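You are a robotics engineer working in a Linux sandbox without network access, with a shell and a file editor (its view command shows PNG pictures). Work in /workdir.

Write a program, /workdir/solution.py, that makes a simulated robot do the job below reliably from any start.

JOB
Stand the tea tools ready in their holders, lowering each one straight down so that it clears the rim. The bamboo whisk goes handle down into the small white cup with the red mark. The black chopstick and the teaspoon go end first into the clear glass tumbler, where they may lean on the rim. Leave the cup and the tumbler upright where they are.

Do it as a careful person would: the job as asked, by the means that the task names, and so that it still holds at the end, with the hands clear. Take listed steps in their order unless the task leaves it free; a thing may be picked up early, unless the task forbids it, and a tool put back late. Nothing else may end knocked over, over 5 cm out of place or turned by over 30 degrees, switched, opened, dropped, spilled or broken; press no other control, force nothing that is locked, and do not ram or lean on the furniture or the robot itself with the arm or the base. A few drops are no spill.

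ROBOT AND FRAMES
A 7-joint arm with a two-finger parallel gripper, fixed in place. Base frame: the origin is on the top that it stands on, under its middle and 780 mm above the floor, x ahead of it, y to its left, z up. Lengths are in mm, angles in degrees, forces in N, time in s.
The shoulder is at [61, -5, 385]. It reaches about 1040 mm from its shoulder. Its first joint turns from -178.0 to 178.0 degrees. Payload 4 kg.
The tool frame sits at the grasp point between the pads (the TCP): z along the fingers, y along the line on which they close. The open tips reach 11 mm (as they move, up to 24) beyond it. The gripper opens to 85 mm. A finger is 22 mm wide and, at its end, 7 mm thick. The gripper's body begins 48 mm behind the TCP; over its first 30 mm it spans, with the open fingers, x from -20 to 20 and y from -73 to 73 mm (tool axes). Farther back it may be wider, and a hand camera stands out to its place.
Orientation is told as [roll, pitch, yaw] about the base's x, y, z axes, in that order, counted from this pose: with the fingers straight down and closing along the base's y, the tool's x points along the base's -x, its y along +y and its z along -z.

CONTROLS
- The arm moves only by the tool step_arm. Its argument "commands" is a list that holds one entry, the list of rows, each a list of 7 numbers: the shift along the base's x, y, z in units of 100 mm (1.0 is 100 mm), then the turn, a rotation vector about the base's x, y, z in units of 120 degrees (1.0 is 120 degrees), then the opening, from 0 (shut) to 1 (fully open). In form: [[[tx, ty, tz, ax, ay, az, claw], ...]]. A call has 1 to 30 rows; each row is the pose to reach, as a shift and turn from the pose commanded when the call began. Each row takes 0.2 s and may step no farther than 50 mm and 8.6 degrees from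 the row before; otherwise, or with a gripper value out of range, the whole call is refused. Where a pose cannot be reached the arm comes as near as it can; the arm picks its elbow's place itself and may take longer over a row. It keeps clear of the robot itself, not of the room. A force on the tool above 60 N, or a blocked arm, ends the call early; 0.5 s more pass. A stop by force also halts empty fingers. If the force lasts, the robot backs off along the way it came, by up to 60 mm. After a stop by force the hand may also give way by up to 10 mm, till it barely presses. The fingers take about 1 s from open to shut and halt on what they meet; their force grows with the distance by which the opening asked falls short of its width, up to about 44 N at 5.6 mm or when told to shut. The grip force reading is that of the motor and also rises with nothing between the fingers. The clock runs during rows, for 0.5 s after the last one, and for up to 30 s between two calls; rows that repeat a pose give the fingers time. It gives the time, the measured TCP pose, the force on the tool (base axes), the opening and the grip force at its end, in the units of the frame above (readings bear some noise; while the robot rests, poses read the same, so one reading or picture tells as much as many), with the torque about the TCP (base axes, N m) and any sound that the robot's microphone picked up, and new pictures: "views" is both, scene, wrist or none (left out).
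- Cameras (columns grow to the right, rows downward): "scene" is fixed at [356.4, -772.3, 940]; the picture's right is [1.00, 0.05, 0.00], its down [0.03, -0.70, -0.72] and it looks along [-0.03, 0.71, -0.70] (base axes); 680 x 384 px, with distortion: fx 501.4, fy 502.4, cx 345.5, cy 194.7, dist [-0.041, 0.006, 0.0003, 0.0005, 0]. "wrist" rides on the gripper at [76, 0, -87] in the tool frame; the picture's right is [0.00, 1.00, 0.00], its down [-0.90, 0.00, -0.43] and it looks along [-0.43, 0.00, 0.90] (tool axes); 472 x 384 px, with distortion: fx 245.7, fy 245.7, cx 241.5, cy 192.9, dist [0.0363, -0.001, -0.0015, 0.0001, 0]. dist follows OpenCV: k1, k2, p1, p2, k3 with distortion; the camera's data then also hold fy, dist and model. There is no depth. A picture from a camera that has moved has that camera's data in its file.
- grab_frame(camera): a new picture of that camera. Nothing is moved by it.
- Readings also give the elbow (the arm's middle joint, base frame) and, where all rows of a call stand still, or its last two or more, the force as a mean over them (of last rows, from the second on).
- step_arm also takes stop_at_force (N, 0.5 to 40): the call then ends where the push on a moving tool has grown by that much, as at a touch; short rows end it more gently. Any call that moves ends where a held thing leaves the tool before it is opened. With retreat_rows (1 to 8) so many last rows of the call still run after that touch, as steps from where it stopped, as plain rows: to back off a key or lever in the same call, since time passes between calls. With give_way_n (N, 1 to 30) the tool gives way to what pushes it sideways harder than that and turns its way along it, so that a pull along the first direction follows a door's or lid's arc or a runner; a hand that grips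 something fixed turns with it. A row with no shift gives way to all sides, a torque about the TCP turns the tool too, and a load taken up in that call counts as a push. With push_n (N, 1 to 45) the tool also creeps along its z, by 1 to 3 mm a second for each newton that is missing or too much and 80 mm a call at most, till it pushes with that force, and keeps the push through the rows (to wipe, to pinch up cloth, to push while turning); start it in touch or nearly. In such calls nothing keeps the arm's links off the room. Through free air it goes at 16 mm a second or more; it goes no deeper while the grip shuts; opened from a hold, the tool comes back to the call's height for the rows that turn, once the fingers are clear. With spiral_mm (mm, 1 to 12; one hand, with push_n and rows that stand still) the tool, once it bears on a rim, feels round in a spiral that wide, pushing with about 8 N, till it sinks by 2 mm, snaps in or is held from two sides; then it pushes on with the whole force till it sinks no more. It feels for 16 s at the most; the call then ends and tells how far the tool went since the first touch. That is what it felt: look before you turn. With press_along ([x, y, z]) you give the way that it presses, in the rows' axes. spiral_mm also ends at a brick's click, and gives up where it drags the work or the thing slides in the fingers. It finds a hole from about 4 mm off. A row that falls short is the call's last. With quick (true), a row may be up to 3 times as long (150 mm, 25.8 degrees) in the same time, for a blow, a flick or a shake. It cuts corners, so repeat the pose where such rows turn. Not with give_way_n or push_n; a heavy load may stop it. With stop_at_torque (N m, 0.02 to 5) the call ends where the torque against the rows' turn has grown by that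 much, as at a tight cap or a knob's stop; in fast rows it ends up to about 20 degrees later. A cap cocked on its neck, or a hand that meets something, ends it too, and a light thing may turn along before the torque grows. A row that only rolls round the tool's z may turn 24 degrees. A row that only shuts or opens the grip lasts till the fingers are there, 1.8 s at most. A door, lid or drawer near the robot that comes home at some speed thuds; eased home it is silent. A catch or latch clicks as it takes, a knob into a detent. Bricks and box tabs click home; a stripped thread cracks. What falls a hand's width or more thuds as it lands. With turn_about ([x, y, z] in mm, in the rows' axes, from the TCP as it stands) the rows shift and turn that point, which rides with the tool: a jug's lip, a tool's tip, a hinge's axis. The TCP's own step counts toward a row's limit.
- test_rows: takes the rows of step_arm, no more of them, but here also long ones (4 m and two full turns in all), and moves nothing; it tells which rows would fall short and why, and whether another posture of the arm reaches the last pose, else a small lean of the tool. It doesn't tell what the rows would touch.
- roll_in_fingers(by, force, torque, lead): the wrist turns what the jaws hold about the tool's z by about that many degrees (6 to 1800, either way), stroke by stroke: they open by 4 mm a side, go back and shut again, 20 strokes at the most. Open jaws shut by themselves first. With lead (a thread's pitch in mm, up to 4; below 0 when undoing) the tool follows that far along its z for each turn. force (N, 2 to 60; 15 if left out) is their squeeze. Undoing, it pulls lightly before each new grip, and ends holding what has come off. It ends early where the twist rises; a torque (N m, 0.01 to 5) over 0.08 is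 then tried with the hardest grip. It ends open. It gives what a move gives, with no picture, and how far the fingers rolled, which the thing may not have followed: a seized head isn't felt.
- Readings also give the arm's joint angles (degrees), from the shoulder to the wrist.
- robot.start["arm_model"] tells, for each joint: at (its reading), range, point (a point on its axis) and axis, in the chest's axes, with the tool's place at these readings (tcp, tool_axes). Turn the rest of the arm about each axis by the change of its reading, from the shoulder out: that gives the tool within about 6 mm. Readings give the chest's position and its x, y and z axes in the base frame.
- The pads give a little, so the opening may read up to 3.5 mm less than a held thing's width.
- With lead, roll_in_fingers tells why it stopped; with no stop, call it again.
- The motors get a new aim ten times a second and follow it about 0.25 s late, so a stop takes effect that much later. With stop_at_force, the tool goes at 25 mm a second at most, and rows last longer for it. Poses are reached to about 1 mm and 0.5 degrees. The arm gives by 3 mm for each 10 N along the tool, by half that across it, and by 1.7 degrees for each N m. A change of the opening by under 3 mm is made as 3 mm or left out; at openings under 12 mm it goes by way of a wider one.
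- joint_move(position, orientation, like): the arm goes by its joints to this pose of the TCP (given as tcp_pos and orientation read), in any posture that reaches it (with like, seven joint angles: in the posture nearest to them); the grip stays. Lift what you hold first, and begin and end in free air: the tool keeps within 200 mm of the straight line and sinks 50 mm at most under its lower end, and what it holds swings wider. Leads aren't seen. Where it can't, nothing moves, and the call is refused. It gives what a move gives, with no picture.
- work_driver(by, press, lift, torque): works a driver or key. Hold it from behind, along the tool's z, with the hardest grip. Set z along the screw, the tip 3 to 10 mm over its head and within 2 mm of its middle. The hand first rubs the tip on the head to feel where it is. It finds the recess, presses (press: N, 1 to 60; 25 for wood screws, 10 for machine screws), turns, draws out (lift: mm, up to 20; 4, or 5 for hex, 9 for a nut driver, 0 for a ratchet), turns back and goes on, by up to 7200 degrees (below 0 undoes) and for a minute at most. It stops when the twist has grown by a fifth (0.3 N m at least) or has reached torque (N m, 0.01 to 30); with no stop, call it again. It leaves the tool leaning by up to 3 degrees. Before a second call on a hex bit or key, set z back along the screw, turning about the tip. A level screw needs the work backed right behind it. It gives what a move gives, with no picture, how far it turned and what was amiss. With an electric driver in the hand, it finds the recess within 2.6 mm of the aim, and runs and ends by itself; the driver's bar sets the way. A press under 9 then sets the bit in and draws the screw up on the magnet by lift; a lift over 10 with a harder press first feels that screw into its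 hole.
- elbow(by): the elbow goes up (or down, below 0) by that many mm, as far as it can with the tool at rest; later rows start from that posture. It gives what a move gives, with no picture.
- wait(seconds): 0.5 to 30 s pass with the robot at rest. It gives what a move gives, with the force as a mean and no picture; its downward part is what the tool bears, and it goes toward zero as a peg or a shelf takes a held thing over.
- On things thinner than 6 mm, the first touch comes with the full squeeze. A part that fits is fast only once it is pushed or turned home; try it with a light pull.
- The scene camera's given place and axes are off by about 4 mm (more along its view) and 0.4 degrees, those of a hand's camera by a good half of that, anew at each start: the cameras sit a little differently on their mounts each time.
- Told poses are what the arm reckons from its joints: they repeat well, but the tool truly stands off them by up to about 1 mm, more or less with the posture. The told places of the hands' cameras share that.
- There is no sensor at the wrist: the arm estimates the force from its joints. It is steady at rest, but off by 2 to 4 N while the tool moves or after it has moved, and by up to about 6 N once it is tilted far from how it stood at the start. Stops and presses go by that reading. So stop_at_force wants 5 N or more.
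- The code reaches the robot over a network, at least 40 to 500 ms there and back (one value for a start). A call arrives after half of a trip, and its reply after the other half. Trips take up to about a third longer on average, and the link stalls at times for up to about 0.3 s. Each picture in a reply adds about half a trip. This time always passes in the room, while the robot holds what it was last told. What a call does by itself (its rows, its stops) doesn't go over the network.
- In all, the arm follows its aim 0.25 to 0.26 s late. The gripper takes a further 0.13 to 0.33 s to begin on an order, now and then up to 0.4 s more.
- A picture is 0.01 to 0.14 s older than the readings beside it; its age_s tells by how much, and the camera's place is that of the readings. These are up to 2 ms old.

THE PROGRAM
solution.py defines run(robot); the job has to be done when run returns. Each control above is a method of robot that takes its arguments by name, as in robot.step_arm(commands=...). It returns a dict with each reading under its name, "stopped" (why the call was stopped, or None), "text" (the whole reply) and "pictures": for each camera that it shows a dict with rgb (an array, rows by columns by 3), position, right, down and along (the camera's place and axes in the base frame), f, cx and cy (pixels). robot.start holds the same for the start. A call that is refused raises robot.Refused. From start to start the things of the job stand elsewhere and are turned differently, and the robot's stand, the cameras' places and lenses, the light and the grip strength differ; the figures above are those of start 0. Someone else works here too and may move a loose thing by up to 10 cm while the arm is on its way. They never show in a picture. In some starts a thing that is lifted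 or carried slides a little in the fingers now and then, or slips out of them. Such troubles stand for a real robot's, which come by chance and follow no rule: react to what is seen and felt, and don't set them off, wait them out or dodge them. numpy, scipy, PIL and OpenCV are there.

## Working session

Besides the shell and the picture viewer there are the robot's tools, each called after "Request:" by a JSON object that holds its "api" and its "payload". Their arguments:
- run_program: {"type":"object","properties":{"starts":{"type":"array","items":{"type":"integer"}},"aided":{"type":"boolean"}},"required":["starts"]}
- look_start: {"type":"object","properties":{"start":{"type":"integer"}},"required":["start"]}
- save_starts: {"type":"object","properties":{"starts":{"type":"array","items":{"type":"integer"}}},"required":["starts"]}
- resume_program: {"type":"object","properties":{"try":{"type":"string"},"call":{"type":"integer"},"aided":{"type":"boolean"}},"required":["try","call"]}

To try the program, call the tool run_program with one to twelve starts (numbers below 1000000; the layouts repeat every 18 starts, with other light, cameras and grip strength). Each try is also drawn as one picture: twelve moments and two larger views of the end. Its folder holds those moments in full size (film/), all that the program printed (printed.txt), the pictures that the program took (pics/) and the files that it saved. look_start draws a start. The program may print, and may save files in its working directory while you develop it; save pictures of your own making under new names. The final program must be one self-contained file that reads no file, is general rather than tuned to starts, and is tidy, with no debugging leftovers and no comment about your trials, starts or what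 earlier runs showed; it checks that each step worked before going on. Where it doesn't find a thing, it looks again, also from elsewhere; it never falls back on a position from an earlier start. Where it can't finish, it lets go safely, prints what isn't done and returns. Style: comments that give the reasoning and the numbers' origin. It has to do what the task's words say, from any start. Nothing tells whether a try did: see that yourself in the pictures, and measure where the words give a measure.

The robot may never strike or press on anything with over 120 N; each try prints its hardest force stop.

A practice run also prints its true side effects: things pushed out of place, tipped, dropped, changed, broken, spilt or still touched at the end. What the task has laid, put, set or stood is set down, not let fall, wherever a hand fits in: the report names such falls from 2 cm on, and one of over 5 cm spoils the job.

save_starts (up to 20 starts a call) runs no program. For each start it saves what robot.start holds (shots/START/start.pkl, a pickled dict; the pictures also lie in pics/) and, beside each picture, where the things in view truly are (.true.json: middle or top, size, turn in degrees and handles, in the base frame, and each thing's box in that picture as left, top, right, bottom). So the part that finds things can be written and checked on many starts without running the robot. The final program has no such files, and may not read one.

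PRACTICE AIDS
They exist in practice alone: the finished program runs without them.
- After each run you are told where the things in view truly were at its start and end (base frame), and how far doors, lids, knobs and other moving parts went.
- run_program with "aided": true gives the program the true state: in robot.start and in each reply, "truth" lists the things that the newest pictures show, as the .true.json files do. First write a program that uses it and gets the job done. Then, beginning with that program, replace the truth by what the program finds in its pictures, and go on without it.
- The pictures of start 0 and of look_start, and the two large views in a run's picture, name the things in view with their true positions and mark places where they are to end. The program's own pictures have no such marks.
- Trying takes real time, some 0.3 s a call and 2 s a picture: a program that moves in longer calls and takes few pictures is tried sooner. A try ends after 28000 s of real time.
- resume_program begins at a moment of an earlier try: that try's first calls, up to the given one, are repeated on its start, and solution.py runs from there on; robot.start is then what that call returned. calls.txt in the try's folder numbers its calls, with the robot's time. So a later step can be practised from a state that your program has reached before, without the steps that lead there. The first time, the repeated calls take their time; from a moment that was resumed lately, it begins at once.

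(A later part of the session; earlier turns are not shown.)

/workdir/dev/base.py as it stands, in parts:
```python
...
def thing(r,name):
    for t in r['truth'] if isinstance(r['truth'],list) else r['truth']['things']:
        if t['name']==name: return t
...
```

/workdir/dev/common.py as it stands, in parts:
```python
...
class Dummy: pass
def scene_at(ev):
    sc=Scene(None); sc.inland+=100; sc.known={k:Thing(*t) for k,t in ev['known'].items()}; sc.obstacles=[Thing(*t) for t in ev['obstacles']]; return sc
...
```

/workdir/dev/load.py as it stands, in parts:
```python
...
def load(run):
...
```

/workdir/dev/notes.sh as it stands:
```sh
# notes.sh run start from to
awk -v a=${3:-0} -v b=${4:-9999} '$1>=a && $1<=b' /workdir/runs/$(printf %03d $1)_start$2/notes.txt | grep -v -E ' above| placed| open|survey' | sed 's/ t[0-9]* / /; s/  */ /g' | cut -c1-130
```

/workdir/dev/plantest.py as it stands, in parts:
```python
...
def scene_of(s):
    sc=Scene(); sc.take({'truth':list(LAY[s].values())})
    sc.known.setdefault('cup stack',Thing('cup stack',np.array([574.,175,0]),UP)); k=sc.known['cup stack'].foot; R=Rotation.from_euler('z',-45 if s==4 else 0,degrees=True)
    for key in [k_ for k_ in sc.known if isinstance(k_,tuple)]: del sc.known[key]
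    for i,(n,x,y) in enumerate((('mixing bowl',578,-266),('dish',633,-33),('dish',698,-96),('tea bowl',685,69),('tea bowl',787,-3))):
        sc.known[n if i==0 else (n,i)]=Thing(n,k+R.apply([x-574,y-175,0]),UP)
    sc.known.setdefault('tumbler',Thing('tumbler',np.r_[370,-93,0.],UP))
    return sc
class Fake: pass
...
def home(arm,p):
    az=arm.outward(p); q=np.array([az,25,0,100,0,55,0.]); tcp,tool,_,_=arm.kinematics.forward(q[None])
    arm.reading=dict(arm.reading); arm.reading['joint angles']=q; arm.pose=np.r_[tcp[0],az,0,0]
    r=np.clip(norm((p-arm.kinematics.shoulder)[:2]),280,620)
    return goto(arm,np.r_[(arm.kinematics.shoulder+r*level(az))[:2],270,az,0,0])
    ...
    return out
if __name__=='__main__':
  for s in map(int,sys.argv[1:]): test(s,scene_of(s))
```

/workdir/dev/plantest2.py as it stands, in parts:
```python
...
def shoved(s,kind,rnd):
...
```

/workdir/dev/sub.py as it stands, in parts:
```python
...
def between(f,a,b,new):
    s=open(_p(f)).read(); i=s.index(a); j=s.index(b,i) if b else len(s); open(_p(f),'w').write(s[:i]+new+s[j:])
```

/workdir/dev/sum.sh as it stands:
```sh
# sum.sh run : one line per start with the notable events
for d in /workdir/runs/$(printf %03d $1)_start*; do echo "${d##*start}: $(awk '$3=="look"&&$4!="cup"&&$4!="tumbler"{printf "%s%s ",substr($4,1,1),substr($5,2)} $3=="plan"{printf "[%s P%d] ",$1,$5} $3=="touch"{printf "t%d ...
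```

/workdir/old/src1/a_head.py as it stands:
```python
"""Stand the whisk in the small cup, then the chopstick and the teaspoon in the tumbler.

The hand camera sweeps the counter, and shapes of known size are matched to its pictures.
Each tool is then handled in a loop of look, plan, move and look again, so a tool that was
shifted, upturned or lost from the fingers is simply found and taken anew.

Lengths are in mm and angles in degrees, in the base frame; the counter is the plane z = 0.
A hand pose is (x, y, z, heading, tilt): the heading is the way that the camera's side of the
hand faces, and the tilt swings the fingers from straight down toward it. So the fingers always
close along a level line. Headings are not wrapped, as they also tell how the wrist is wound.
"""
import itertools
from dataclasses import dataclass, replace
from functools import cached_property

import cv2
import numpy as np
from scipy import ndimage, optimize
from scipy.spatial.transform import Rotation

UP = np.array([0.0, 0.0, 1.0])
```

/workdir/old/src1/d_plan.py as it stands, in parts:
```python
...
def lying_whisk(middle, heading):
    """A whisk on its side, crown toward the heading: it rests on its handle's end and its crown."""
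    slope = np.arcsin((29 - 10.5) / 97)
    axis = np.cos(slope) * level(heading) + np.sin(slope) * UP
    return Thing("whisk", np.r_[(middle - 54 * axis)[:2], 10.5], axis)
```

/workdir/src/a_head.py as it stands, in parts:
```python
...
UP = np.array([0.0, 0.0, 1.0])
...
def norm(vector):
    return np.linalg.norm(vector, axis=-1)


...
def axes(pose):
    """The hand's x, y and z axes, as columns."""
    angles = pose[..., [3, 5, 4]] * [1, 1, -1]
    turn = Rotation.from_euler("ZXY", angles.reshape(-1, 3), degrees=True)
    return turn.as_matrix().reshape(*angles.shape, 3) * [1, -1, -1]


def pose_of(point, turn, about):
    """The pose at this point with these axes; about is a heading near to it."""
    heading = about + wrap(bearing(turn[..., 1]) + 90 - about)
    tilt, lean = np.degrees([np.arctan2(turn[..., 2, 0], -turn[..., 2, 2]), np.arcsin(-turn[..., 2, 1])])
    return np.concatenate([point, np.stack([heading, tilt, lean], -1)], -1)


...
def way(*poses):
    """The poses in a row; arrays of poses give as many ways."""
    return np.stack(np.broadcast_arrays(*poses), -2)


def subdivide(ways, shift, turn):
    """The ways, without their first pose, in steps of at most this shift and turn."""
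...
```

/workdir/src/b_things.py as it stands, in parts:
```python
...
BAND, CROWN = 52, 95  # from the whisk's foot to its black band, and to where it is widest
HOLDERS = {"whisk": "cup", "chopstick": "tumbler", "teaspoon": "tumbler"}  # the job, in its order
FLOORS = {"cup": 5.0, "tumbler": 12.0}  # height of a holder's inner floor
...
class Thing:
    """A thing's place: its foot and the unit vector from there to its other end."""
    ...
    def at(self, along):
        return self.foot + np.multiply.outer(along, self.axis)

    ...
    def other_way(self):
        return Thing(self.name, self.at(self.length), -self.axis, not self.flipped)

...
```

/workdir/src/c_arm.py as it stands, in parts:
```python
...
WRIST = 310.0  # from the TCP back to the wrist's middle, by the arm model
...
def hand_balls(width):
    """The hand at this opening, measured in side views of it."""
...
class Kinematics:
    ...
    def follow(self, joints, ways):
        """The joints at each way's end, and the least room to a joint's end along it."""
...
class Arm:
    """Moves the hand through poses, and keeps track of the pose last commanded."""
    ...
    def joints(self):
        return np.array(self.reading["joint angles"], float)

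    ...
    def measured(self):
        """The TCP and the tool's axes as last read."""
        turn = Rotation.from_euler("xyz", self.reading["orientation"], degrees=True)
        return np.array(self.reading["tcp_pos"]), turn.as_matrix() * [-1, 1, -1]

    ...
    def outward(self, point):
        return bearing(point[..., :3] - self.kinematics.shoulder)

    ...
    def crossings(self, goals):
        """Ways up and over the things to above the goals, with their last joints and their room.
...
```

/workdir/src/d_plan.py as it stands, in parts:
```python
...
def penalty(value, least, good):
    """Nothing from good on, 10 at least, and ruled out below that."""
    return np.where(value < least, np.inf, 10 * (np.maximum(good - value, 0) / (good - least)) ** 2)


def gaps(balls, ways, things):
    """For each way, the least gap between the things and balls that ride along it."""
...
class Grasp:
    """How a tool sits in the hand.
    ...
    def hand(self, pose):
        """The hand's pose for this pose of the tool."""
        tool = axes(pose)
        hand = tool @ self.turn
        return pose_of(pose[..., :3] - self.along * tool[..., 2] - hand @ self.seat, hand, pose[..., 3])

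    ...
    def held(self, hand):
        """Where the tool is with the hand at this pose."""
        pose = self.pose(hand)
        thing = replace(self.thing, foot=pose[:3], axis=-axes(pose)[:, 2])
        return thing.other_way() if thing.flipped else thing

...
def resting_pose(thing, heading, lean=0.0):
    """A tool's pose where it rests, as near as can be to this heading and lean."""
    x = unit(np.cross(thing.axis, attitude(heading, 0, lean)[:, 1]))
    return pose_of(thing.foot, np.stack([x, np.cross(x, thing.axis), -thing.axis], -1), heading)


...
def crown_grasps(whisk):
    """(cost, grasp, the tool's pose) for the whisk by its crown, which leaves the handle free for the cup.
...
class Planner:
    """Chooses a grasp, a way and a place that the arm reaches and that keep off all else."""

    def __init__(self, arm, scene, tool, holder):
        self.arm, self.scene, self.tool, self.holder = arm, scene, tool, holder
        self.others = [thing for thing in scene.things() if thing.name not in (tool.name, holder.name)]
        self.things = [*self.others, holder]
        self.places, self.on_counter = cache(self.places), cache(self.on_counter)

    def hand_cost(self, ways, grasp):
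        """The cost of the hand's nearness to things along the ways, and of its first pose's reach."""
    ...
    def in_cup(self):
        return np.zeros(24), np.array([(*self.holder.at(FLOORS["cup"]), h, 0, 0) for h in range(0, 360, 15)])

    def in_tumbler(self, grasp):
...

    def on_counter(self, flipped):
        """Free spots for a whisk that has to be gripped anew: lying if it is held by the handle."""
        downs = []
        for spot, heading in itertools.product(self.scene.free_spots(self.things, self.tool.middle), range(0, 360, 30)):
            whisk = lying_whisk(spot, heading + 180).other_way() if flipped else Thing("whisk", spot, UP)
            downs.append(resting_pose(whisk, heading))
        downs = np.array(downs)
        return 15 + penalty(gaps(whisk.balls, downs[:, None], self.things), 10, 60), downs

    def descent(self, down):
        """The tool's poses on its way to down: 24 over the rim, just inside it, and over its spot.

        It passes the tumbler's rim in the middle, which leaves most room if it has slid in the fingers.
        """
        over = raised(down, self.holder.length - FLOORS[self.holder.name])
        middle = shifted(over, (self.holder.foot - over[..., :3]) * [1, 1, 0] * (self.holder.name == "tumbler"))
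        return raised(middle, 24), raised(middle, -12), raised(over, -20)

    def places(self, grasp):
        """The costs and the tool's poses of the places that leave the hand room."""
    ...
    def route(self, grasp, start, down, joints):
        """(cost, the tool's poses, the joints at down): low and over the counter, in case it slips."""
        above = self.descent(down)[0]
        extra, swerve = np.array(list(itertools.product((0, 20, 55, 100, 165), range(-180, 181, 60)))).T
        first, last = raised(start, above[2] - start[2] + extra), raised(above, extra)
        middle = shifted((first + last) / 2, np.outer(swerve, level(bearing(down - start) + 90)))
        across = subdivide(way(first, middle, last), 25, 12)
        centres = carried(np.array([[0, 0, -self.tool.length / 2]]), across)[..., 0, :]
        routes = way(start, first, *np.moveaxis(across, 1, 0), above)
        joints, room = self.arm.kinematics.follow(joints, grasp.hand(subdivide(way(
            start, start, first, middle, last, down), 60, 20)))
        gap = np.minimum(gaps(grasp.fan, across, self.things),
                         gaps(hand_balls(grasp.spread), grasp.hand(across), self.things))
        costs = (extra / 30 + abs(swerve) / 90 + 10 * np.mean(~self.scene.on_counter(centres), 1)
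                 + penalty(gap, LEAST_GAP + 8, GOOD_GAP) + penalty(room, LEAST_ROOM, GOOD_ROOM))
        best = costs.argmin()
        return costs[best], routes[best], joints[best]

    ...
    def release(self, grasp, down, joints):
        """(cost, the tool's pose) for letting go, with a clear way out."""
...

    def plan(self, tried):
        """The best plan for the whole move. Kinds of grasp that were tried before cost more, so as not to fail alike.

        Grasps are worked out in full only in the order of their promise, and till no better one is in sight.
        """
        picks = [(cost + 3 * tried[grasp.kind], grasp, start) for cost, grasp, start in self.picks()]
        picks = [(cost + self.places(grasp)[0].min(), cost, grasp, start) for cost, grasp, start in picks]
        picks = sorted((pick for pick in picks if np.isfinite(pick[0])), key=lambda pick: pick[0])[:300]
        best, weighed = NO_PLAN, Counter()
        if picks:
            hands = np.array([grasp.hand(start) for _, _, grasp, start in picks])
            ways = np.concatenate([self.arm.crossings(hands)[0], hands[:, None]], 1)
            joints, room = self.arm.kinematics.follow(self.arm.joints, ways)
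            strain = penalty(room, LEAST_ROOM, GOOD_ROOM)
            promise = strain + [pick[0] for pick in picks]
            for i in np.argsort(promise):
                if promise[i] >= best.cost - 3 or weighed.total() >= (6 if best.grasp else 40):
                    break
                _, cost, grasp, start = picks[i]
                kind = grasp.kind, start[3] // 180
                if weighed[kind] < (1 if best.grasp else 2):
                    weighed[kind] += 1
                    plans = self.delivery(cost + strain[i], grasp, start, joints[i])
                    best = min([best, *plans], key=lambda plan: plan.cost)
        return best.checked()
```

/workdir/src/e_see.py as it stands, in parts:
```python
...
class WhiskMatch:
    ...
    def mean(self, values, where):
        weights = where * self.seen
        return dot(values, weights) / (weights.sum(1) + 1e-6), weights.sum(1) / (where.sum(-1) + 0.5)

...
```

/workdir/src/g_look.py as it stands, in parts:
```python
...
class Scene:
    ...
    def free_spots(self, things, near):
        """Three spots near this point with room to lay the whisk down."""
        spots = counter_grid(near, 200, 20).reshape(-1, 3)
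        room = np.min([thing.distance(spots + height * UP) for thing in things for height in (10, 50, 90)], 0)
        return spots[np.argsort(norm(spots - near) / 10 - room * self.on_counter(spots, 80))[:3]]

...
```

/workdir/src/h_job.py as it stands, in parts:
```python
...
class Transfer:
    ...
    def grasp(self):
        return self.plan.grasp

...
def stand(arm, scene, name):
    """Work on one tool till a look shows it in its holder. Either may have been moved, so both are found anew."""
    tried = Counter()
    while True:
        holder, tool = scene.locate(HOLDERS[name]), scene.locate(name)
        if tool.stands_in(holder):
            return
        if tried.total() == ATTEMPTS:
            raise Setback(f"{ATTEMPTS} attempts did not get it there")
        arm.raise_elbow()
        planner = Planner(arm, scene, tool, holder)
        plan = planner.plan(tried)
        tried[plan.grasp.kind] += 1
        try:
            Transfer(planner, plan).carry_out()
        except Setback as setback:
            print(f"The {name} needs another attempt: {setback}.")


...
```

```bash
cd /workdir; sh dev/sum.sh 18 | cut -c1-330; sh dev/notes.sh 18 121 0 200 | grep -v close
```

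```text
112: S w.60 [47 P3] Ht1 t0 w.66 c.54 [99 P5] t0 t2 c.56 t.42 [148 P9] t0 t-1 t.09 w.56 c.44 t.12 t.09 
113: S w.63 [50 P3] !57:is_no_longer_where_it w.28 [76 P20] t2 w.46 [108 P9] Ht5 t2 w.59 c.54 [156 P6] t0 t3 c.60 t.35 [212 P33] t3 t-1 t.06 w.54 c.52 t.07 
114: S w.44 [48 P3] Ht1 t0 w.46 c.57 [95 P3] t0 t-1 c.57 t.39 [152 P18] t0 !166:move_ended_early_(stopped_in t.32 t.37 [194 P8] t0 t0 t.07 w.39 c.57 t.08 
115: S w.31 [47 P7] !54:is_no_longer_where_it w.71 [70 P22] Ht4 Ht0 t0 w.40 c.56 [122 P3] t0 !135:move_ended_early_(stopped_in c.53 [152 P5] t0 t1 c.51 t.40 [203 P10] t0 t-2 t.10 w.39 c.44 t.11 
116: S w.48 [52 P7] Ht2 t0 w.40 c.56 [99 P6] t0 t-2 c.58 t.45 [148 P10] t0 t0 t.06 w.38 c.56 t.09 
117: S w.46 [49 P4] Ht6 Ht2 t0 w.52 c.54 [103 P3] t0 t0 c.60 t.43 [151 P12] t0 t2 t.10 w.48 c.55 t.10 
118: S w.40 [48 P3] Ht3 t0 w.34 c.47 [101 P3] t0 t0 c.55 t.33 [151 P12] t0 t-1 t.10 w.33 c.51 t.08 
119: S w.32 [51 P3] Ht6 Ht0 t0 w.21 c.45 [100 P6] t0 t0 c.58 t.39 [160 P10] t0 t3 !178:move_ended_early_(stopped_in t.07 w.28 c.51 t.07 
120: S w.48 [48 P2] Ht1 t0 w.35 c.51 [98 P4] t0 t1 c.58 t.35 [150 P10] t0 t-1 t.05 w.34 c.57 t.06 
121: S w.41 [47 P25] Ht1 t0 w.40 [82 P23] Ht1 t0 w.38 [117 P24] Ht2 t0 w.37 [148 P26] Ht4 t0 w.40 [181 P20] Ht1 t0 w.37 [216 P26] Ht2 t0 w.32 [251 P16] Ht3 t0 w.33 [283 P28] Ht1 t0 w.31 !315:attempts_did_not_get_it c.48 [332 P5] t0 t-2 c.49 t.41 [384 P17] t0 t0 t.07 w.43 [434 P22] Ht2 t0 w.36 [467 P20] Ht1 t0 w.37 [499 P24] Ht2 
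39 look cup 0.86 <cup 750,420,22 t0 h-180>
47 look whisk 0.41 <whisk 676,214,54 t0 h-180>
47 plan cost 25.7 flip 0 along 95 hand [180. -30. -17.] to [593. 94. 99. 150. -30. -17.] final [0. 0.]
56 grip 58.00 | w 56.2 F 2.1
59 held <whisk 596,94,118 t0 h-157> 0.00 <whisk 594,98,119 t1 h-124> [-2.8 2.7 1. ]
62 touch 0.56 | w 56.2 F 0.8
75 look cup 0.88 <cup 750,420,22 t0 h-180>
82 look whisk 0.40 <whisk 592,96,54 t0 h-180>
82 plan cost 23.9 flip 0 along 95 hand [-120. -40. -17.] to [ 592. 93. 99. -120. -40. -17.] final [0. 0.]
91 grip 58.00 | w 56.2 F 0.4
94 held <whisk 592,96,118 t0 h22> 0.00 <whisk 592,93,118 t1 h43> [ 0.7 -2. 0.3]
97 touch -0.36 | w 56.2 F 1.7
109 look cup 0.86 <cup 750,420,22 t0 h-180>
116 look whisk 0.38 <whisk 593,92,54 t0 h-180>
117 plan cost 24.9 flip 0 along 95 hand [ 80. -30. -17.] to [612. 74. 99. 90. -30. -17.] final [0. 0.]
125 grip 58.00 | w 56.2 F 0.9
128 held <whisk 613,72,118 t0 h-105> 0.00 <whisk 613,72,119 t2 h-125> [-0.5 -1.3 0.9]
131 touch -0.04 | w 56.2 F 1.2
142 look cup 1.02 <cup 750,422,22 t0 h-180>
148 look whisk 0.37 <whisk 612,70,54 t0 h-180>
148 plan cost 26.1 flip 0 along 95 hand [100. -40. -17.] to [611. 73. 99. 90. -40. -17.] final [0. 0.]
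157 grip 58.00 | w 56.2 F 1.6
160 held <whisk 612,70,118 t0 h157> 0.00 <whisk 613,70,119 t4 h72> [2. 3.4 1.2]
163 touch -0.86 | w 56.2 F 1.2
174 look cup 1.04 <cup 750,422,22 t0 h-180>
181 look whisk 0.40 <whisk 612,73,54 t0 h-180>
181 plan cost 20.9 flip 0 along 95 hand [ 60. -20. -17.] to [592. 75. 99. 60. -20. -17.] final [0. 0.]
189 grip 58.00 | w 56.6 F 1.1
192 held <whisk 592,73,118 t0 h-143> 0.00 <whisk 592,73,118 t1 h-114> [-0.1 -0.6 0.2]
195 touch 0.01 | w 56.6 F 0.8
```

View /workdir/runs/018_start121/film.png

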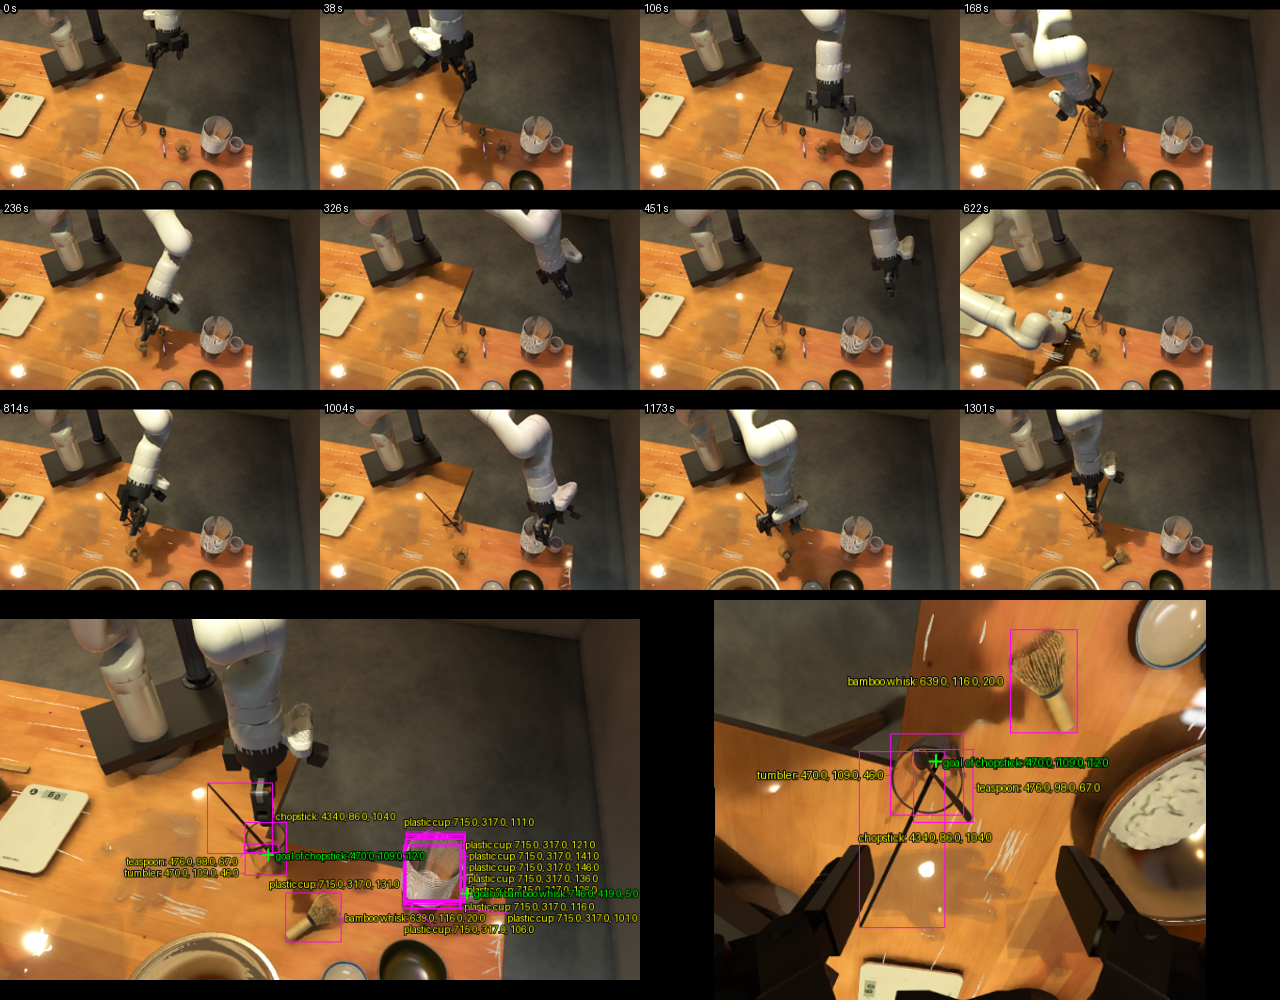

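```bash
cd /workdir/dev && export OMP_NUM_THREADS=1 OPENBLAS_NUM_THREADS=1 && cat plantest.py; sh notes.sh 18 121 600 720 | grep -v close | tail -22; cat > t121.py <<'E'
from common import *
def setup(run,i,name):
    L=load(run); ev=[e for e in L[0]['events'] if e['i']==i and e['args'][0]=='plan'][0]
    d=Dummy(); d.start=dict(L[0]); a=Arm(d); a.reading=L[i]; a.pose=pose_of(*a.measured,a.outward(a.measured[0])+a.joints[6])
    sc=scene_at(ev); sc.arm=a
    return Planner(a,sc,sc.known[name],sc.known[HOLDERS[name]])
if __name__=='__main__':
    P=setup('18_121',47,'whisk'); print([(t.name,t.foot.round()) for t in P.things if 'cup' in t.name]); rows=[]
    for g in dict.fromkeys(o[1] for o in crown_grasps(P.tool)):
        _,downs=P.in_cup(); up=g.hand(subdivide(way(downs,downs,*P.descent(downs)[::-1]),25,20)); first=up[:,0]
        gap=gaps(hand_balls(g.spread),up,P.things); wrist=first[:,:3]-WRIST*axes(first)[...,2]
        reach=norm(wrist-P.arm.kinematics.shoulder); c=P.hand_cost(up,g)
        rows+=[(round(c[k],1),g.bend,g.skew,downs[k,3],round(gap[k]),round(reach[k])) for k in range(len(c))]
    for r in sorted(rows)[:25]: print(*r)
E
python3 t121.py
```

```text
import json,sys
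exec(''.join(open(f).read() for f in('src/a_head.py','src/b_things.py','src/c_arm.py','src/d_plan.py','dev/stub.py')))
LAY=pickle.load(open('dev/layouts.pkl','rb'))
def scene_of(s):
    sc=Scene(); sc.take({'truth':list(LAY[s].values())})
    sc.known.setdefault('cup stack',Thing('cup stack',np.array([574.,175,0]),UP)); k=sc.known['cup stack'].foot; R=Rotation.from_euler('z',-45 if s==4 else 0,degrees=True)
    for key in [k_ for k_ in sc.known if isinstance(k_,tuple)]: del sc.known[key]
    for i,(n,x,y) in enumerate((('mixing bowl',578,-266),('dish',633,-33),('dish',698,-96),('tea bowl',685,69),('tea bowl',787,-3))):
        sc.known[n if i==0 else (n,i)]=Thing(n,k+R.apply([x-574,y-175,0]),UP)
    sc.known.setdefault('tumbler',Thing('tumbler',np.r_[370,-93,0.],UP))
    return sc
class Fake: pass
def goto(arm,*poses):
    q,room=arm.kinematics.follow(arm.joints,way(arm.pose,*poses)[None]); arm.reading=dict(arm.reading); arm.reading['joint angles']=q[0]; arm.pose=poses[-1]; return room[0]
def home(arm,p):
    az=arm.outward(p); q=np.array([az,25,0,100,0,55,0.]); tcp,tool,_,_=arm.kinematics.forward(q[None])
    arm.reading=dict(arm.reading); arm.reading['joint angles']=q; arm.pose=np.r_[tcp[0],az,0,0]
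    r=np.clip(norm((p-arm.kinematics.shoulder)[:2]),280,620)
    return goto(arm,np.r_[(arm.kinematics.shoulder+r*level(az))[:2],270,az,0,0])
def test(s,sc,order=(('whisk','cup'),('chopstick','tumbler'),('teaspoon','tumbler')),quiet=False):
    r=Fake(); r.start=pickle.load(open(f'shots/0/start.pkl','rb')); arm=Arm(r); out=[]
    for name,holder in order:
        tool=sc.known[name]; room=home(arm,tool.middle); t0=time.time()
        pl=Planner(arm,sc,tool,sc.known[holder])
        try: p=pl.plan(Counter())
        except Setback as e: print(s,name,e,len(list(pl.picks())),time.time()-t0); out.append(np.inf); del sc.known[name]; continue
        t1=time.time()-t0; g=p.grasp; st=p.route[0]; out.append(p.cost)
        hand=g.hand(st); r1=goto(arm,*arm.crossings(hand[None])[0][0],hand)
        r2=goto(arm,*g.hand(way(*p.route,p.down,p.final))); hb=hand_balls(g.spread); fin=g.held(g.hand(p.final)); up=fin.axis*np.sign(fin.axis[2])
        if not quiet or p.cost>quiet: print(f"{s:2d} {name:9s} flip {int(g.thing.flipped)} along {g.along:3.0f} pick {np.round(hand[3:]).astype(int)} gap {gaps(hb,column(hand,150),pl.things):.0f} room {r1:.0f} | cost {p.cost:.1f} h {p.down[3]:.0f} off {norm(p.down[:2]-pl.holder.foot[:2]):.0f} toolgap {gaps(g.thing.balls,column(p.down,80),pl.others):.0f} lean {np.degrees(np.arccos(up[2])):.0f}>{bearing(up):.0f} top {p.route[:,2].max():.0f} gap {gaps(hb,g.hand(p.route[2:]),pl.things):.0f},{gaps(hb,g.hand(p.down)[None],pl.things):.0f},{gaps(hb,g.leaving(g.hand(p.final)),pl.things):.0f} room {r2:.0f} t {t1:.1f}")
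        sc.known[name]=fin
        if name=='chopstick':
            d=level(bearing(up)); h=pl.holder; f=h.at(14)-30*d; th=Thing(name,f,unit(h.at(92)+34*d-f),g.thing.flipped); sc.known[name]=th.other_way() if th.flipped else th
    return out
if __name__=='__main__':
  for s in map(int,sys.argv[1:]): test(s,scene_of(s))
606 grip 58.00 | w 56.2 F 1.7
609 held <whisk 621,91,118 t0 h-98> 0.00 <whisk 622,88,121 t2 h-169> [-1.6 -2.7 3. ]
612 touch -1.04 | w 56.2 F 1.1
622 look cup 0.84 <cup 750,420,22 t0 h-180>
630 look whisk 0.38 <whisk 623,91,54 t0 h-180>
630 plan cost 16.1 flip 0 along 95 hand [ 0. 0. -0.] to [623. 91. 100. 0. 0. -0.] final [0. 0.]
638 grip 58.00 | w 57.7 F 1.1
641 held <whisk 623,91,118 t0 h-180> 0.00 <whisk 623,91,118 t1 h177> [-1.2 0.5 -0.3]
644 touch 0.70 | w 57.7 F 1.5
655 look cup 0.88 <cup 750,420,22 t0 h-180>
663 look whisk 0.37 <whisk 623,91,54 t0 h-180>
663 plan cost 16.7 flip 0 along 95 hand [-80. -10. -0.] to [643. 90. 100. -90. -10. -0.] final [0. 0.]
672 grip 58.00 | w 57.3 F 0.9
675 held <whisk 643,91,118 t0 h158> 0.00 <whisk 643,96,118 t7 h100> [-1.6 12.1 -0. ]
677 held <whisk 643,91,118 t0 h-24> 0.00 <whisk 644,90,117 t2 h12> [ 2.6 0.1 -0.5]
680 touch -1.20 | w 57.3 F 0.2
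692 look cup 0.88 <cup 750,420,22 t0 h-180>
700 look whisk 1.37 <whisk 642,115,21 t79 h-85>
700 SETBACK 8 attempts did not get it there
706 look tumbler 0.69 <tumbl 474,108,46 t0 h-180>
713 look chopstick 0.41 <chops 438,85,102 t142 h-148>
[('cup stack', array([720, 320,   0])), ('cup', array([750., 420.,   0.]))]
1.7 -40 -17 135.0 13 719
1.7 40 17 315.0 13 719
4.2 -30 -17 135.0 9 708
4.2 30 17 315.0 9 708
inf -40 -17 0.0 10 1021
inf -40 -17 15.0 14 1025
inf -40 -17 30.0 20 1017
inf -40 -17 45.0 25 998
inf -40 -17 60.0 25 968
inf -40 -17 75.0 25 929
inf -40 -17 90.0 25 882
inf -40 -17 105.0 25 829
inf -40 -17 120.0 19 774
inf -40 -17 150.0 -3 669
inf -40 -17 165.0 -8 629
inf -40 -17 180.0 -8 604
inf -40 -17 195.0 -20 597
inf -40 -17 210.0 -31 610
inf -40 -17 225.0 -31 641
inf -40 -17 240.0 -31 685
inf -40 -17 255.0 -31 737
inf -40 -17 270.0 -24 793
inf -40 -17 285.0 -8 848
inf -40 -17 300.0 -8 899
inf -40 -17 315.0 -8 943
```

```bash
cd /workdir/dev && export OMP_NUM_THREADS=1 OPENBLAS_NUM_THREADS=1 && for r in "16 103" "13 49" "12 49"; do sh notes.sh $r 0 90 | grep -E "plan|look cup" | head -4; done; cat > t122.py <<'E'
from t121 import *
P=setup('18_121',82,'whisk'); a=P.arm
picks=[p for p in P.picks() if (p[1].bend,p[1].skew) in((-40,-17),(-30,-17),(30,17),(40,17))]
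for c,g,st in sorted(picks,key=lambda p:p[0])[::9]:
    costs,downs=P.places(g); ok=np.isfinite(costs)&(norm(downs[:,:2]-P.holder.foot[:2])<1)
    h=g.hand(st)[None]; j,r=a.kinematics.follow(a.joints,np.concatenate([a.crossings(h)[0],h[:,None]],1))
    for cc,d in zip(costs[ok],downs[ok]):
        rc,route,there=P.route(g,st,d,j[0]); print(round(c,1),g.bend,g.skew,st[3].round(),d[3],'place',cc.round(1),'route',rc.round(1),'release',P.release(g,d,there)[0].round(1),there.round())
E
python3 t122.py
```

```text
47 look cup 1.04 <cup 746,420,22 t0 h-180>
47 plan cost 21.1 flip 0 along 95 hand [180. -30. -17.] to [743. 421. 104. 135. -30. -17.] final [0. 0.]
72 look cup 1.05 <cup 746,420,22 t0 h-180>
72 plan cost 20.6 flip 0 along 95 hand [180. -40. -17.] to [743. 421. 104. 135. -40. -17.] final [0. 0.]
47 look cup 1.02 <cup 748,418,22 t0 h-180>
48 plan cost 14.8 flip 0 along 95 hand [20. 40. 17.] to [745. 419. 104. -45. 40. 17.] final [0. 0.]
47 look cup 0.99 <cup 748,418,22 t0 h-180>
47 plan cost 15.0 flip 0 along 95 hand [20. 40. 17.] to [745. 419. 104. -45. 40. 17.] final [0. 0.]
89 plan cost 5.2 flip 1 along 124 hand [135. 30. 0.] to [462. 137. 149. 105. -60. 0.] final [ -8. -34.]
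5.7 -30 -17 80.0 135.0 place 4.7 route inf release 2.7 [42. 78.  1. 33. 34. 56. 72.]
7.3 -40 -17 -120.0 135.0 place 2.2 route inf release inf [  945.   277.   188. -1774.  -142.   299. -2273.]
9.7 -40 -17 80.0 135.0 place 2.2 route inf release 2.7 [47. 83.  8. 26. 38. 62. 66.]
10.9 30 17 -100.0 -45.0 place 4.4 route inf release 2.2 [ 55.  83.  56.  34. -29.  56. -87.]
13.4 -40 -17 100.0 135.0 place 2.2 route inf release 2.8 [46. 83.  3. 26. 43. 63. 65.]
```

```bash
cd /workdir/dev && export OMP_NUM_THREADS=1 OPENBLAS_NUM_THREADS=1 && cat > t123.py <<'E'
from t121 import *
P=setup('18_121',47,'whisk')
for bend in (-70,-60,-50,-40,-30,-20,-10,0,10,20,30,40,50,60):
    out=[]
    for skew in (-25,-17,-9,0,9,17,25):
        g=Grasp(P.tool,CROWN,(0,0,5),bend,skew)
        downs=np.array([(*P.holder.at(5),h,0,0) for h in range(0,360,2)]); up=g.hand(subdivide(way(downs,downs,*P.descent(downs)[::-1]),25,20)); first=up[:,0]
        gap=gaps(hand_balls(g.spread),up,P.things); wrist=first[:,:3]-WRIST*axes(first)[...,2]
        reach=norm(wrist-P.arm.kinematics.shoulder); k=np.argmax(np.where(reach<724,gap,-99)); ok=(reach<728)&(gap>5)
        out.append(f"{downs[k,3]:4.0f}:g{gap[k]:3.0f} n{2*ok.sum():2d}" if reach[k]<724 else ' '*13)
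    print(f"{bend:4d}",*out)
E
python3 t123.py; cat stub.py | head -50; cat plantest2.py
```

```text
 -70  146:g 12 n12  148:g 10 n 8  150:g  8 n 8  154:g  6 n 4  158:g  6 n 6  160:g  7 n 4  164:g  8 n 6
 -60  140:g 13 n14  144:g 11 n10  148:g  8 n 8  152:g  7 n 4  158:g  6 n 2  162:g  7 n 2  166:g  7 n 2
 -50  132:g 15 n16  138:g 12 n10  146:g  9 n 6  152:g  5 n 0  160:g  1 n 0  166:g  2 n 0  172:g  3 n 0
 -40  126:g 17 n18  134:g 13 n10  144:g  6 n 4  154:g -2 n 0  164:g -4 n 0  172:g -2 n 0  180:g -2 n 0
 -30  118:g 21 n20  130:g 15 n10  144:g  0 n 0  160:g -8 n 0  174:g -8 n 0  184:g -8 n 0  192:g -3 n 0
 -20  110:g 14 n16  126:g 12 n10  148:g -8 n 0  178:g -8 n 0  224:g -5 n 0  228:g -1 n 0  208:g  4 n 0
 -10   96:g  6 n 4  120:g -0 n 0                                            302:g -9 n 0  230:g 11 n 4
   0   76:g  6 n 4  128:g -8 n 0                                            310:g -8 n 0  316:g-11 n 0
  10   52:g 19 n14   58:g  2 n 2                                            312:g -3 n 0  326:g -8 n 0
  20   52:g  4 n 0   50:g  0 n 0   46:g -4 n 0    0:g -8 n 0    0:g -8 n 0  312:g  5 n10  290:g -1 n 0
  30   12:g -3 n 0    4:g -8 n 0    0:g -8 n 0    0:g -8 n 0  324:g  0 n 0  310:g 13 n10  298:g  5 n 2
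  40    0:g -2 n 0  352:g -2 n 0  344:g -4 n 0  334:g -2 n 0  324:g  6 n 4  314:g 13 n10  306:g 15 n18
  50  352:g  3 n 0  346:g  2 n 0  340:g  1 n 0  332:g  5 n 0  326:g  9 n 6  318:g 12 n10  312:g 15 n16
  60  346:g  7 n 2  342:g  7 n 2  338:g  6 n 2  332:g  7 n 4  328:g  8 n 8  324:g 11 n10  320:g 13 n14
import pickle, time
NAMES={'bamboo whisk':'whisk','teaspoon':'teaspoon','chopstick':'chopstick','small cup':'cup','sake cup':'cup','tumbler':'tumbler','plastic cup':'cup stack','steel mixing bowl':'mixing bowl','tea bowl':'tea bowl','small dish':'dish'}
def from_truth(t):
    n=NAMES.get(t['name'])
    if not n: return None
    c=np.array(t.get('centre',t.get('top')),float)
    if n in('chopstick','teaspoon'):
        ax=-level(t['yaw']); L=OUTLINES[n][-1][0]
        return Thing(n,np.r_[(c-ax*L/2)[:2],RESTING[n]],ax)
    if n=='whisk' and t['tilt']>150: return Thing(n,np.r_[c[:2],108],-UP)
    if n=='whisk' and t['tilt']>50: return None
    return Thing(n,np.r_[c[:2],0],UP)
class Logger:
    def __init__(s,robot): s.robot=robot; s.start=robot.start; s.Refused=robot.Refused; s.log=[dict(robot.start,call='start',tag='start')]; s.tag=''; s.state=robot.start
    def __getattr__(s,name):
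        def f(**kw):
            r=getattr(s.robot,name)(**kw)
            if 'tcp_pos' in r: s.state=r
            e={k:v for k,v in s.state.items() if k not in('pictures','truth')}; e.update(r); e.update(call=name,tag=s.tag,kw=kw)
            e['pictures']={c:{k:v for k,v in p.items() if k!='rgb'} for c,p in r.get('pictures',{}).items()}
            s.log.append(e)
            return r
        return f
    def save(s):
        s.log[0]['pictures']={c:{k:v for k,v in p.items() if k!='rgb'} for c,p in s.start['pictures'].items()}
        pickle.dump(s.log,open('log.pkl','wb'))
class Scene:
    def __init__(s): s.known={}
    def take(s,r):
        for t in r.get('truth',[]):
            th=from_truth(t)
            if th is None: continue
            if th.name in('chopstick','teaspoon','whisk') and t['foot_top_z'][0]>8: continue
            key=th.name if th.name not in('dish','tea bowl') else (th.name,round(th.foot[0]/20),round(th.foot[1]/20))
            s.known[key]=th
    def things(s): return list(s.known.values())
    def on_counter(s,p):
        b=s.known['mixing bowl'].foot; k=s.known['cup stack'].foot
        n=level(bearing(k-b)+44.5)
        return (p-k)@n<30
    def free_spots(s,things,near):
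        g=np.array([(near[0]+x,near[1]+y,0) for x in range(-200,201,20) for y in range(-200,201,20)],float)
        g=g[s.on_counter(g+70*level(bearing(s.known['cup stack'].foot-s.known['mixing bowl'].foot)+44.5))]
        d=np.min([t.distance(g+z*UP) for t in things for z in(10,50,90)],0)
        return g[np.argsort(-d+np.linalg.norm(g-near,axis=1)/10)[:3]]
"""planner on shoved tools: plantest2.py kind seed n"""
import sys
exec(open('dev/plantest.py').read().split("if __name__")[0])
def shoved(s,kind,rnd):
    sc=scene_of(s); name=kind if kind in HOLDERS else 'whisk'; t=sc.known[name]; cup=sc.known['cup']
    if name!='whisk': sc.known['whisk']=Thing('whisk',cup.at(5),UP)
    if name=='teaspoon':
        d=level(rnd.uniform(0,360)); h=sc.known['tumbler']; f=h.at(14)-30*d; sc.known['chopstick']=Thing('chopstick',f,unit(h.at(92)+34*d-f))
    for _ in range(200):
        m=t.middle*[1,1,0]+rnd.uniform(30,100)*level(rnd.uniform(0,360)); h=rnd.uniform(0,360)
        w={'up':Thing(name,m,UP),'inv':Thing(name,m+108*UP,-UP),'lying':lying_whisk(m,h),'lean':Thing(name,cup.at(10.5)-12*level(h),np.cos(.56)*UP+np.sin(.56)*level(h))}.get(kind) or Thing(name,m-t.length/2*level(h)+RESTING[name]*UP,level(h))
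        a=np.linspace(0,w.length,30)
        if kind=='lean' or (sc.on_counter(w.at(a)).all() and min((o.distance(w.at(a))-w.radius(a)).min() for o in sc.things() if o is not t)>MARGIN): break
    sc.known[name]=w; return sc,name
MARGIN=5
if __name__=='__main__':
  for kind in sys.argv[1].split(','):
    out=[]; t0=time.time()
    for i in range(int(sys.argv[2]),int(sys.argv[3])):
        sc,name=shoved(i%18,kind,np.random.default_rng(i)); w=sc.known[name]; a=np.linspace(0,w.length,30); near=min(((o.distance(w.at(a))-w.radius(a)).min().round(),o.name) for o in sc.things() if o is not w and not(kind=='lean' and o.name=='cup'))
        c=test(i,sc,((name,HOLDERS[name]),),quiet=99)[0]; out.append(c)
        if c==np.inf: print('   ',w.middle.round(),round(bearing(w.axis)),*near)
    print(kind,'fail',np.isinf(out).sum(),'of',len(out),np.sort(out)[[len(out)//2,-len(out)//5]].round(),f"{(time.time()-t0)/len(out):.1f}s")
```

```bash
cd /workdir && export OMP_NUM_THREADS=1 OPENBLAS_NUM_THREADS=1 && cat > dev/plantest3.py <<'E'
"""whole whisk job on paper, with perception noise: plantest3.py layouts kinds n"""
import sys
exec(open('dev/plantest2.py').read().split("if __name__=='__main__':\n  for kind")[0])
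def job(s,kind,rnd):
    sc=scene_of(s) if kind=='same' else shoved(s,kind,rnd)[0]; common=np.r_[rnd.normal(1.5,2,2),0]; true=dict(sc.known); tried=Counter(); costs=[]
    r=Fake(); r.start=pickle.load(open(f'shots/0/start.pkl','rb')); arm=Arm(r)
    for n in range(1,6):
        sc.known={k:replace(t,foot=t.foot+common+np.r_[rnd.normal(0,1.3,2),0]) for k,t in true.items()}
        tool=sc.known['whisk']; home(arm,tool.middle)
        try: p=Planner(arm,sc,tool,sc.known['cup']).plan(tried)
        except Setback: return 'X'+''.join(costs)
        tried[p.grasp.kind]+=1
        if norm(p.down[:2]-sc.known['cup'].foot[:2])<1: return ''.join(costs)+f"{p.cost:.0f}"+(f"/o{10*np.mean(~sc.on_counter(p.route[:,:3])):.0f}" if s==13 else '')
        w=p.grasp.held(p.grasp.hand(p.down)); true['whisk']=replace(w,foot=w.foot-common); costs.append('l' if p.grasp.thing.flipped else 'u')
    return 'X'+''.join(costs)
for s in eval(sys.argv[1]):
  for kind in sys.argv[2].split(','):
    t0=time.time(); print(s,kind,*[job(s,kind,np.random.default_rng(100*s+i)) for i in range(int(sys.argv[3]))],f"{(time.time()-t0)/int(sys.argv[3]):.1f}s",flush=True)
E
python3 dev/plantest3.py [13] same,up 8 & python3 dev/plantest3.py [13] lying,inv 6; wait
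```

```text
13 same 21/o1 17/o1 21/o1 19/o1 18/o1 18/o1 20/o1 18/o1 1.4s
13 lying Xuuuuu l36/o2 Xuuuuu Xuuuuu Xuuuuu Xuuuuu 7.3s
13 up Xuuuuu 23/o1 17/o1 Xuuuuu 19/o1 Xuuuuu Xuuuuu Xuuuuu 4.4s
13 inv l29/o2 l32/o2 ll27/o3 Xluuuu l31/o2 Xluuuu 2.6s
```

```bash
cd /workdir && export OMP_NUM_THREADS=1 OPENBLAS_NUM_THREADS=1 && python3 - <<'E'
import sys; sys.path.insert(0,'dev'); from sub import *
sub('d_plan.py','''    def __init__(self, arm, scene, tool, holder):
        self.arm, self.scene, self.tool, self.holder = arm, scene, tool, holder
''','''    def __init__(self, arm, scene, tool, holder, tried):
        self.arm, self.scene, self.tool, self.holder = arm, scene, tool, holder
        self.tried = tried.copy()  # how often each kind of grasp was used on this tool before
''')
sub('d_plan.py','''        return np.zeros(24), np.array([(*self.holder.at(FLOORS["cup"]), h, 0, 0) for h in range(0, 360, 15)])
''','''        """The headings are finely spaced: beside a tall thing and at full reach, few of them will do."""
        downs = np.array([(*self.holder.at(FLOORS["cup"]), heading, 0, 0) for heading in range(0, 360, 5)])
        return np.zeros(len(downs)), downs
''')
between('d_plan.py','    def on_counter(self, flipped)','    def descent','''    def on_counter(self, flipped):
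        """Free spots for a whisk that has to be gripped anew: lying if it is held by the handle.

        This detour costs more with each attempt, and is of no use to a whisk that stands free already.
        """
        downs = []
        for spot, heading in itertools.product(self.scene.free_spots(self.things, self.tool.middle), range(0, 360, 30)):
            whisk = lying_whisk(spot, heading + 180).other_way() if flipped else Thing("whisk", spot, UP)
            downs.append(resting_pose(whisk, heading))
        downs = np.array(downs)
        costs = 20 + 15 * self.tried.total() + penalty(gaps(whisk.balls, downs[:, None], self.things), 10, 60)
        costs[(self.tool.axis[2] > 0.99) & (norm(downs[:, :3] - self.tool.foot) < 45)] = np.inf
        return costs, downs

''')
sub('d_plan.py','''    def plan(self, tried):''','''    def plan(self):''')
sub('d_plan.py','3 * tried[grasp.kind]','3 * self.tried[grasp.kind]')
sub('d_plan.py','weighed.total() >= (6 if best.grasp else 40)','weighed.total() >= min(3 + best.cost / 3, 40)')
sub('d_plan.py','''        Grasps are worked out in full only in the order of their promise, and till no better one is in sight.
''','''        Grasps are worked out in full in the order of their promise: the more of them, the worse the best plan so far.
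''')
sub('d_plan.py','''gaps(hand_balls(grasp.spread), grasp.hand(across), self.things))''','''gaps(hand_balls(round(grasp.width)), grasp.hand(across), self.things))''')
sub('h_job.py','''        planner = Planner(arm, scene, tool, holder)
        plan = planner.plan(tried)
''','''        planner = Planner(arm, scene, tool, holder, tried)
        plan = planner.plan()
''')
import re
for f,a,b in (('dev/plantest3.py',"sc.known['cup']).plan(tried)","sc.known['cup'],tried).plan()"),('dev/plantest.py',"sc.known[holder])\n        try: p=pl.plan(Counter())","sc.known[holder],Counter())\n        try: p=pl.plan()"),('dev/t121.py',"sc.known[HOLDERS[name]])","sc.known[HOLDERS[name]],Counter())")):
    s=open(f).read(); assert a in s; open(f,'w').write(s.replace(a,b))
E
python3 dev/plantest3.py [13] same,up 8 & python3 dev/plantest3.py [13] lying,inv 6; wait
```

```text
13 same 21/o1 17/o1 21/o1 19/o1 18/o1 18/o1 20/o1 18/o1 2.3s
13 lying u23/o2 l36/o2 u20/o1 29/o7 u18/o1 u17/o2 4.5s
13 up 20/o1 23/o1 17/o1 19/o1 19/o1 u31/o1 24/o1 20/o2 3.1s
13 inv l27/o2 l32/o2 ll25/o3 l29/o2 l31/o2 lu20/o1 2.8s
```

```bash
cd /workdir && export OMP_NUM_THREADS=1 OPENBLAS_NUM_THREADS=1 && (cd dev; cat > t124.py <<'E'
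from t121 import *
for i in (47,82,117,148,181,216,251,283,630,663):
    P=setup('18_121',i,'whisk'); t0=time.time()
    try: p=P.plan(); print(i,round(p.cost),p.grasp.hand(p.down).round(),round(p.route[:,2].max()),round(time.time()-t0,1))
    except Setback as e: print(i,e)
E
python3 t124.py) & (sed -i 's/rnd.normal(1.5,2,2)/rnd.normal(2.5,3,2)/; s/rnd.normal(0,1.3,2)/rnd.normal(0,1.8,2)/' dev/plantest3.py; python3 dev/plantest3.py [13] same,up 16); wait
```

```text
47 22 [747. 421. 104. 135. -30. -17.] 169 2.5
82 23 [747. 421. 104. 140. -40. -17.] 234 1.9
117 22 [747. 421. 104. 140. -40. -17.] 234 2.0
148 18 [747. 423. 104. 140. -40. -17.] 234 1.6
181 18 [747. 423. 104. 140. -40. -17.] 234 1.5
216 19 [747. 423. 104. 140. -40. -17.] 234 2.1
251 20 [747. 421. 104. 140. -40. -17.] 234 1.5
283 20 [747. 421. 104. 140. -40. -17.] 234 1.4
630 20 [747. 421. 104. 140. -40. -17.] 234 1.4
663 20 [747. 421. 104. 140. -40. -17.] 234 1.5
13 same 21/o1 17/o1 22/o1 19/o1 18/o1 18/o1 22/o1 18/o1 22/o1 21/o1 19/o1 19/o1 19/o1 23/o1 22/o1 24/o1 1.8s
13 up 21/o1 23/o1 16/o2 19/o1 19/o1 u22/o1 25/o1 21/o2 u22/o1 20/o1 19/o1 u25/o2 u28/o2 21/o1 22/o2 21/o2 2.3s
```

```bash
cd /workdir && export OMP_NUM_THREADS=1 OPENBLAS_NUM_THREADS=1 && (timeout 570 python3 dev/plantest3.py "range(0,9)" same,up,lying,inv,lean 3 > dev/o1.txt 2>&1 &  timeout 570 python3 dev/plantest3.py "range(9,18)" same,up,lying,inv,lean 3 > dev/o2.txt 2>&1; wait); cat dev/o1.txt dev/o2.txt | awk '{s=$1; $1=""; $NF=""; a[s]=a[s] $0 "|"} END{for(i=0;i<18;i++) print i,a[i]}'
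```

```text
0  same 3 3 3 | up 7 2 4 | lying 15 12 10 | inv l42 l50 l39 | lean 15 9 10 |
1  same 3 3 3 | up 3 5 3 | lying 7 24 20 | inv l27 l23 l18 | lean 11 11 11 |
2  same 4 4 4 | up 3 3 4 | lying 8 10 X | inv ll11 ll11 ll9 | lean X 3 4 |
3  same 4 5 5 | up 13 9 6 | lying 15 17 l30 | inv l12 l53 ll21 | lean 8 4 11 |
4  same 3 3 3 | up 2 3 4 | lying 7 12 16 | inv ll29 ll31 l9 | lean 4 3 1 |
5  same 3 4 3 | up 5 6 4 | lying 7 13 7 | inv ll20 ll29 ll20 | lean 2 2 2 |
6  same 3 3 5 | up 3 4 5 | lying 9 12 10 | inv l8 l36 l10 | lean 3 4 3 |
7  same 8 9 9 | up 13 9 11 | lying Xlllll 13 u7 | inv Xlllll ll44 lll66 | lean 22 X 7 |
8  same 8 8 8 | up 3 7 3 | lying 22 11 33 | inv lll36 ll8 ll8 | lean 2 3 4 |
9  same 5 6 6 | up 4 4 3 | lying 10 X u4 | inv ll8 X ll13 | lean 3 3 2 |
10  same 4 4 4 | up 6 6 15 | lying 30 Xl 19 | inv l54 Xlllll X | lean 4 5 4 |
11  same 3 6 4 | up 4 4 5 | lying 12 9 8 | inv ll18 lll16 l16 | lean 2 3 3 |
12  same 2 2 2 | up 4 10 3 | lying 13 l12 37 | inv l33 ll39 l16 | lean 18 4 5 |
13  same 21/o1 17/o1 22/o1 | up 21/o1 23/o1 16/o2 | lying u25/o2 l31/o6 u21/o1 | inv l27/o2 l31/o2 ll24/o3 | lean X X X |
14  same 5 4 4 | up 8 3 7 | lying 8 10 16 | inv l40 l12 ll50 | lean 4 3 1 |
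15  same 2 2 2 | up 2 2 3 | lying 12 29 8 | inv lll42 l10 l23 | lean 2 3 2 |
16  same 9 9 9 | up 8 4 4 | lying 13 12 9 | inv ll18 l13 ll19 | lean 12 11 9 |
17  same 10 13 10 | up 12 13 8 | lying 16 15 29 | inv lll37 l30 ll45 | lean 7 13 8 |
```

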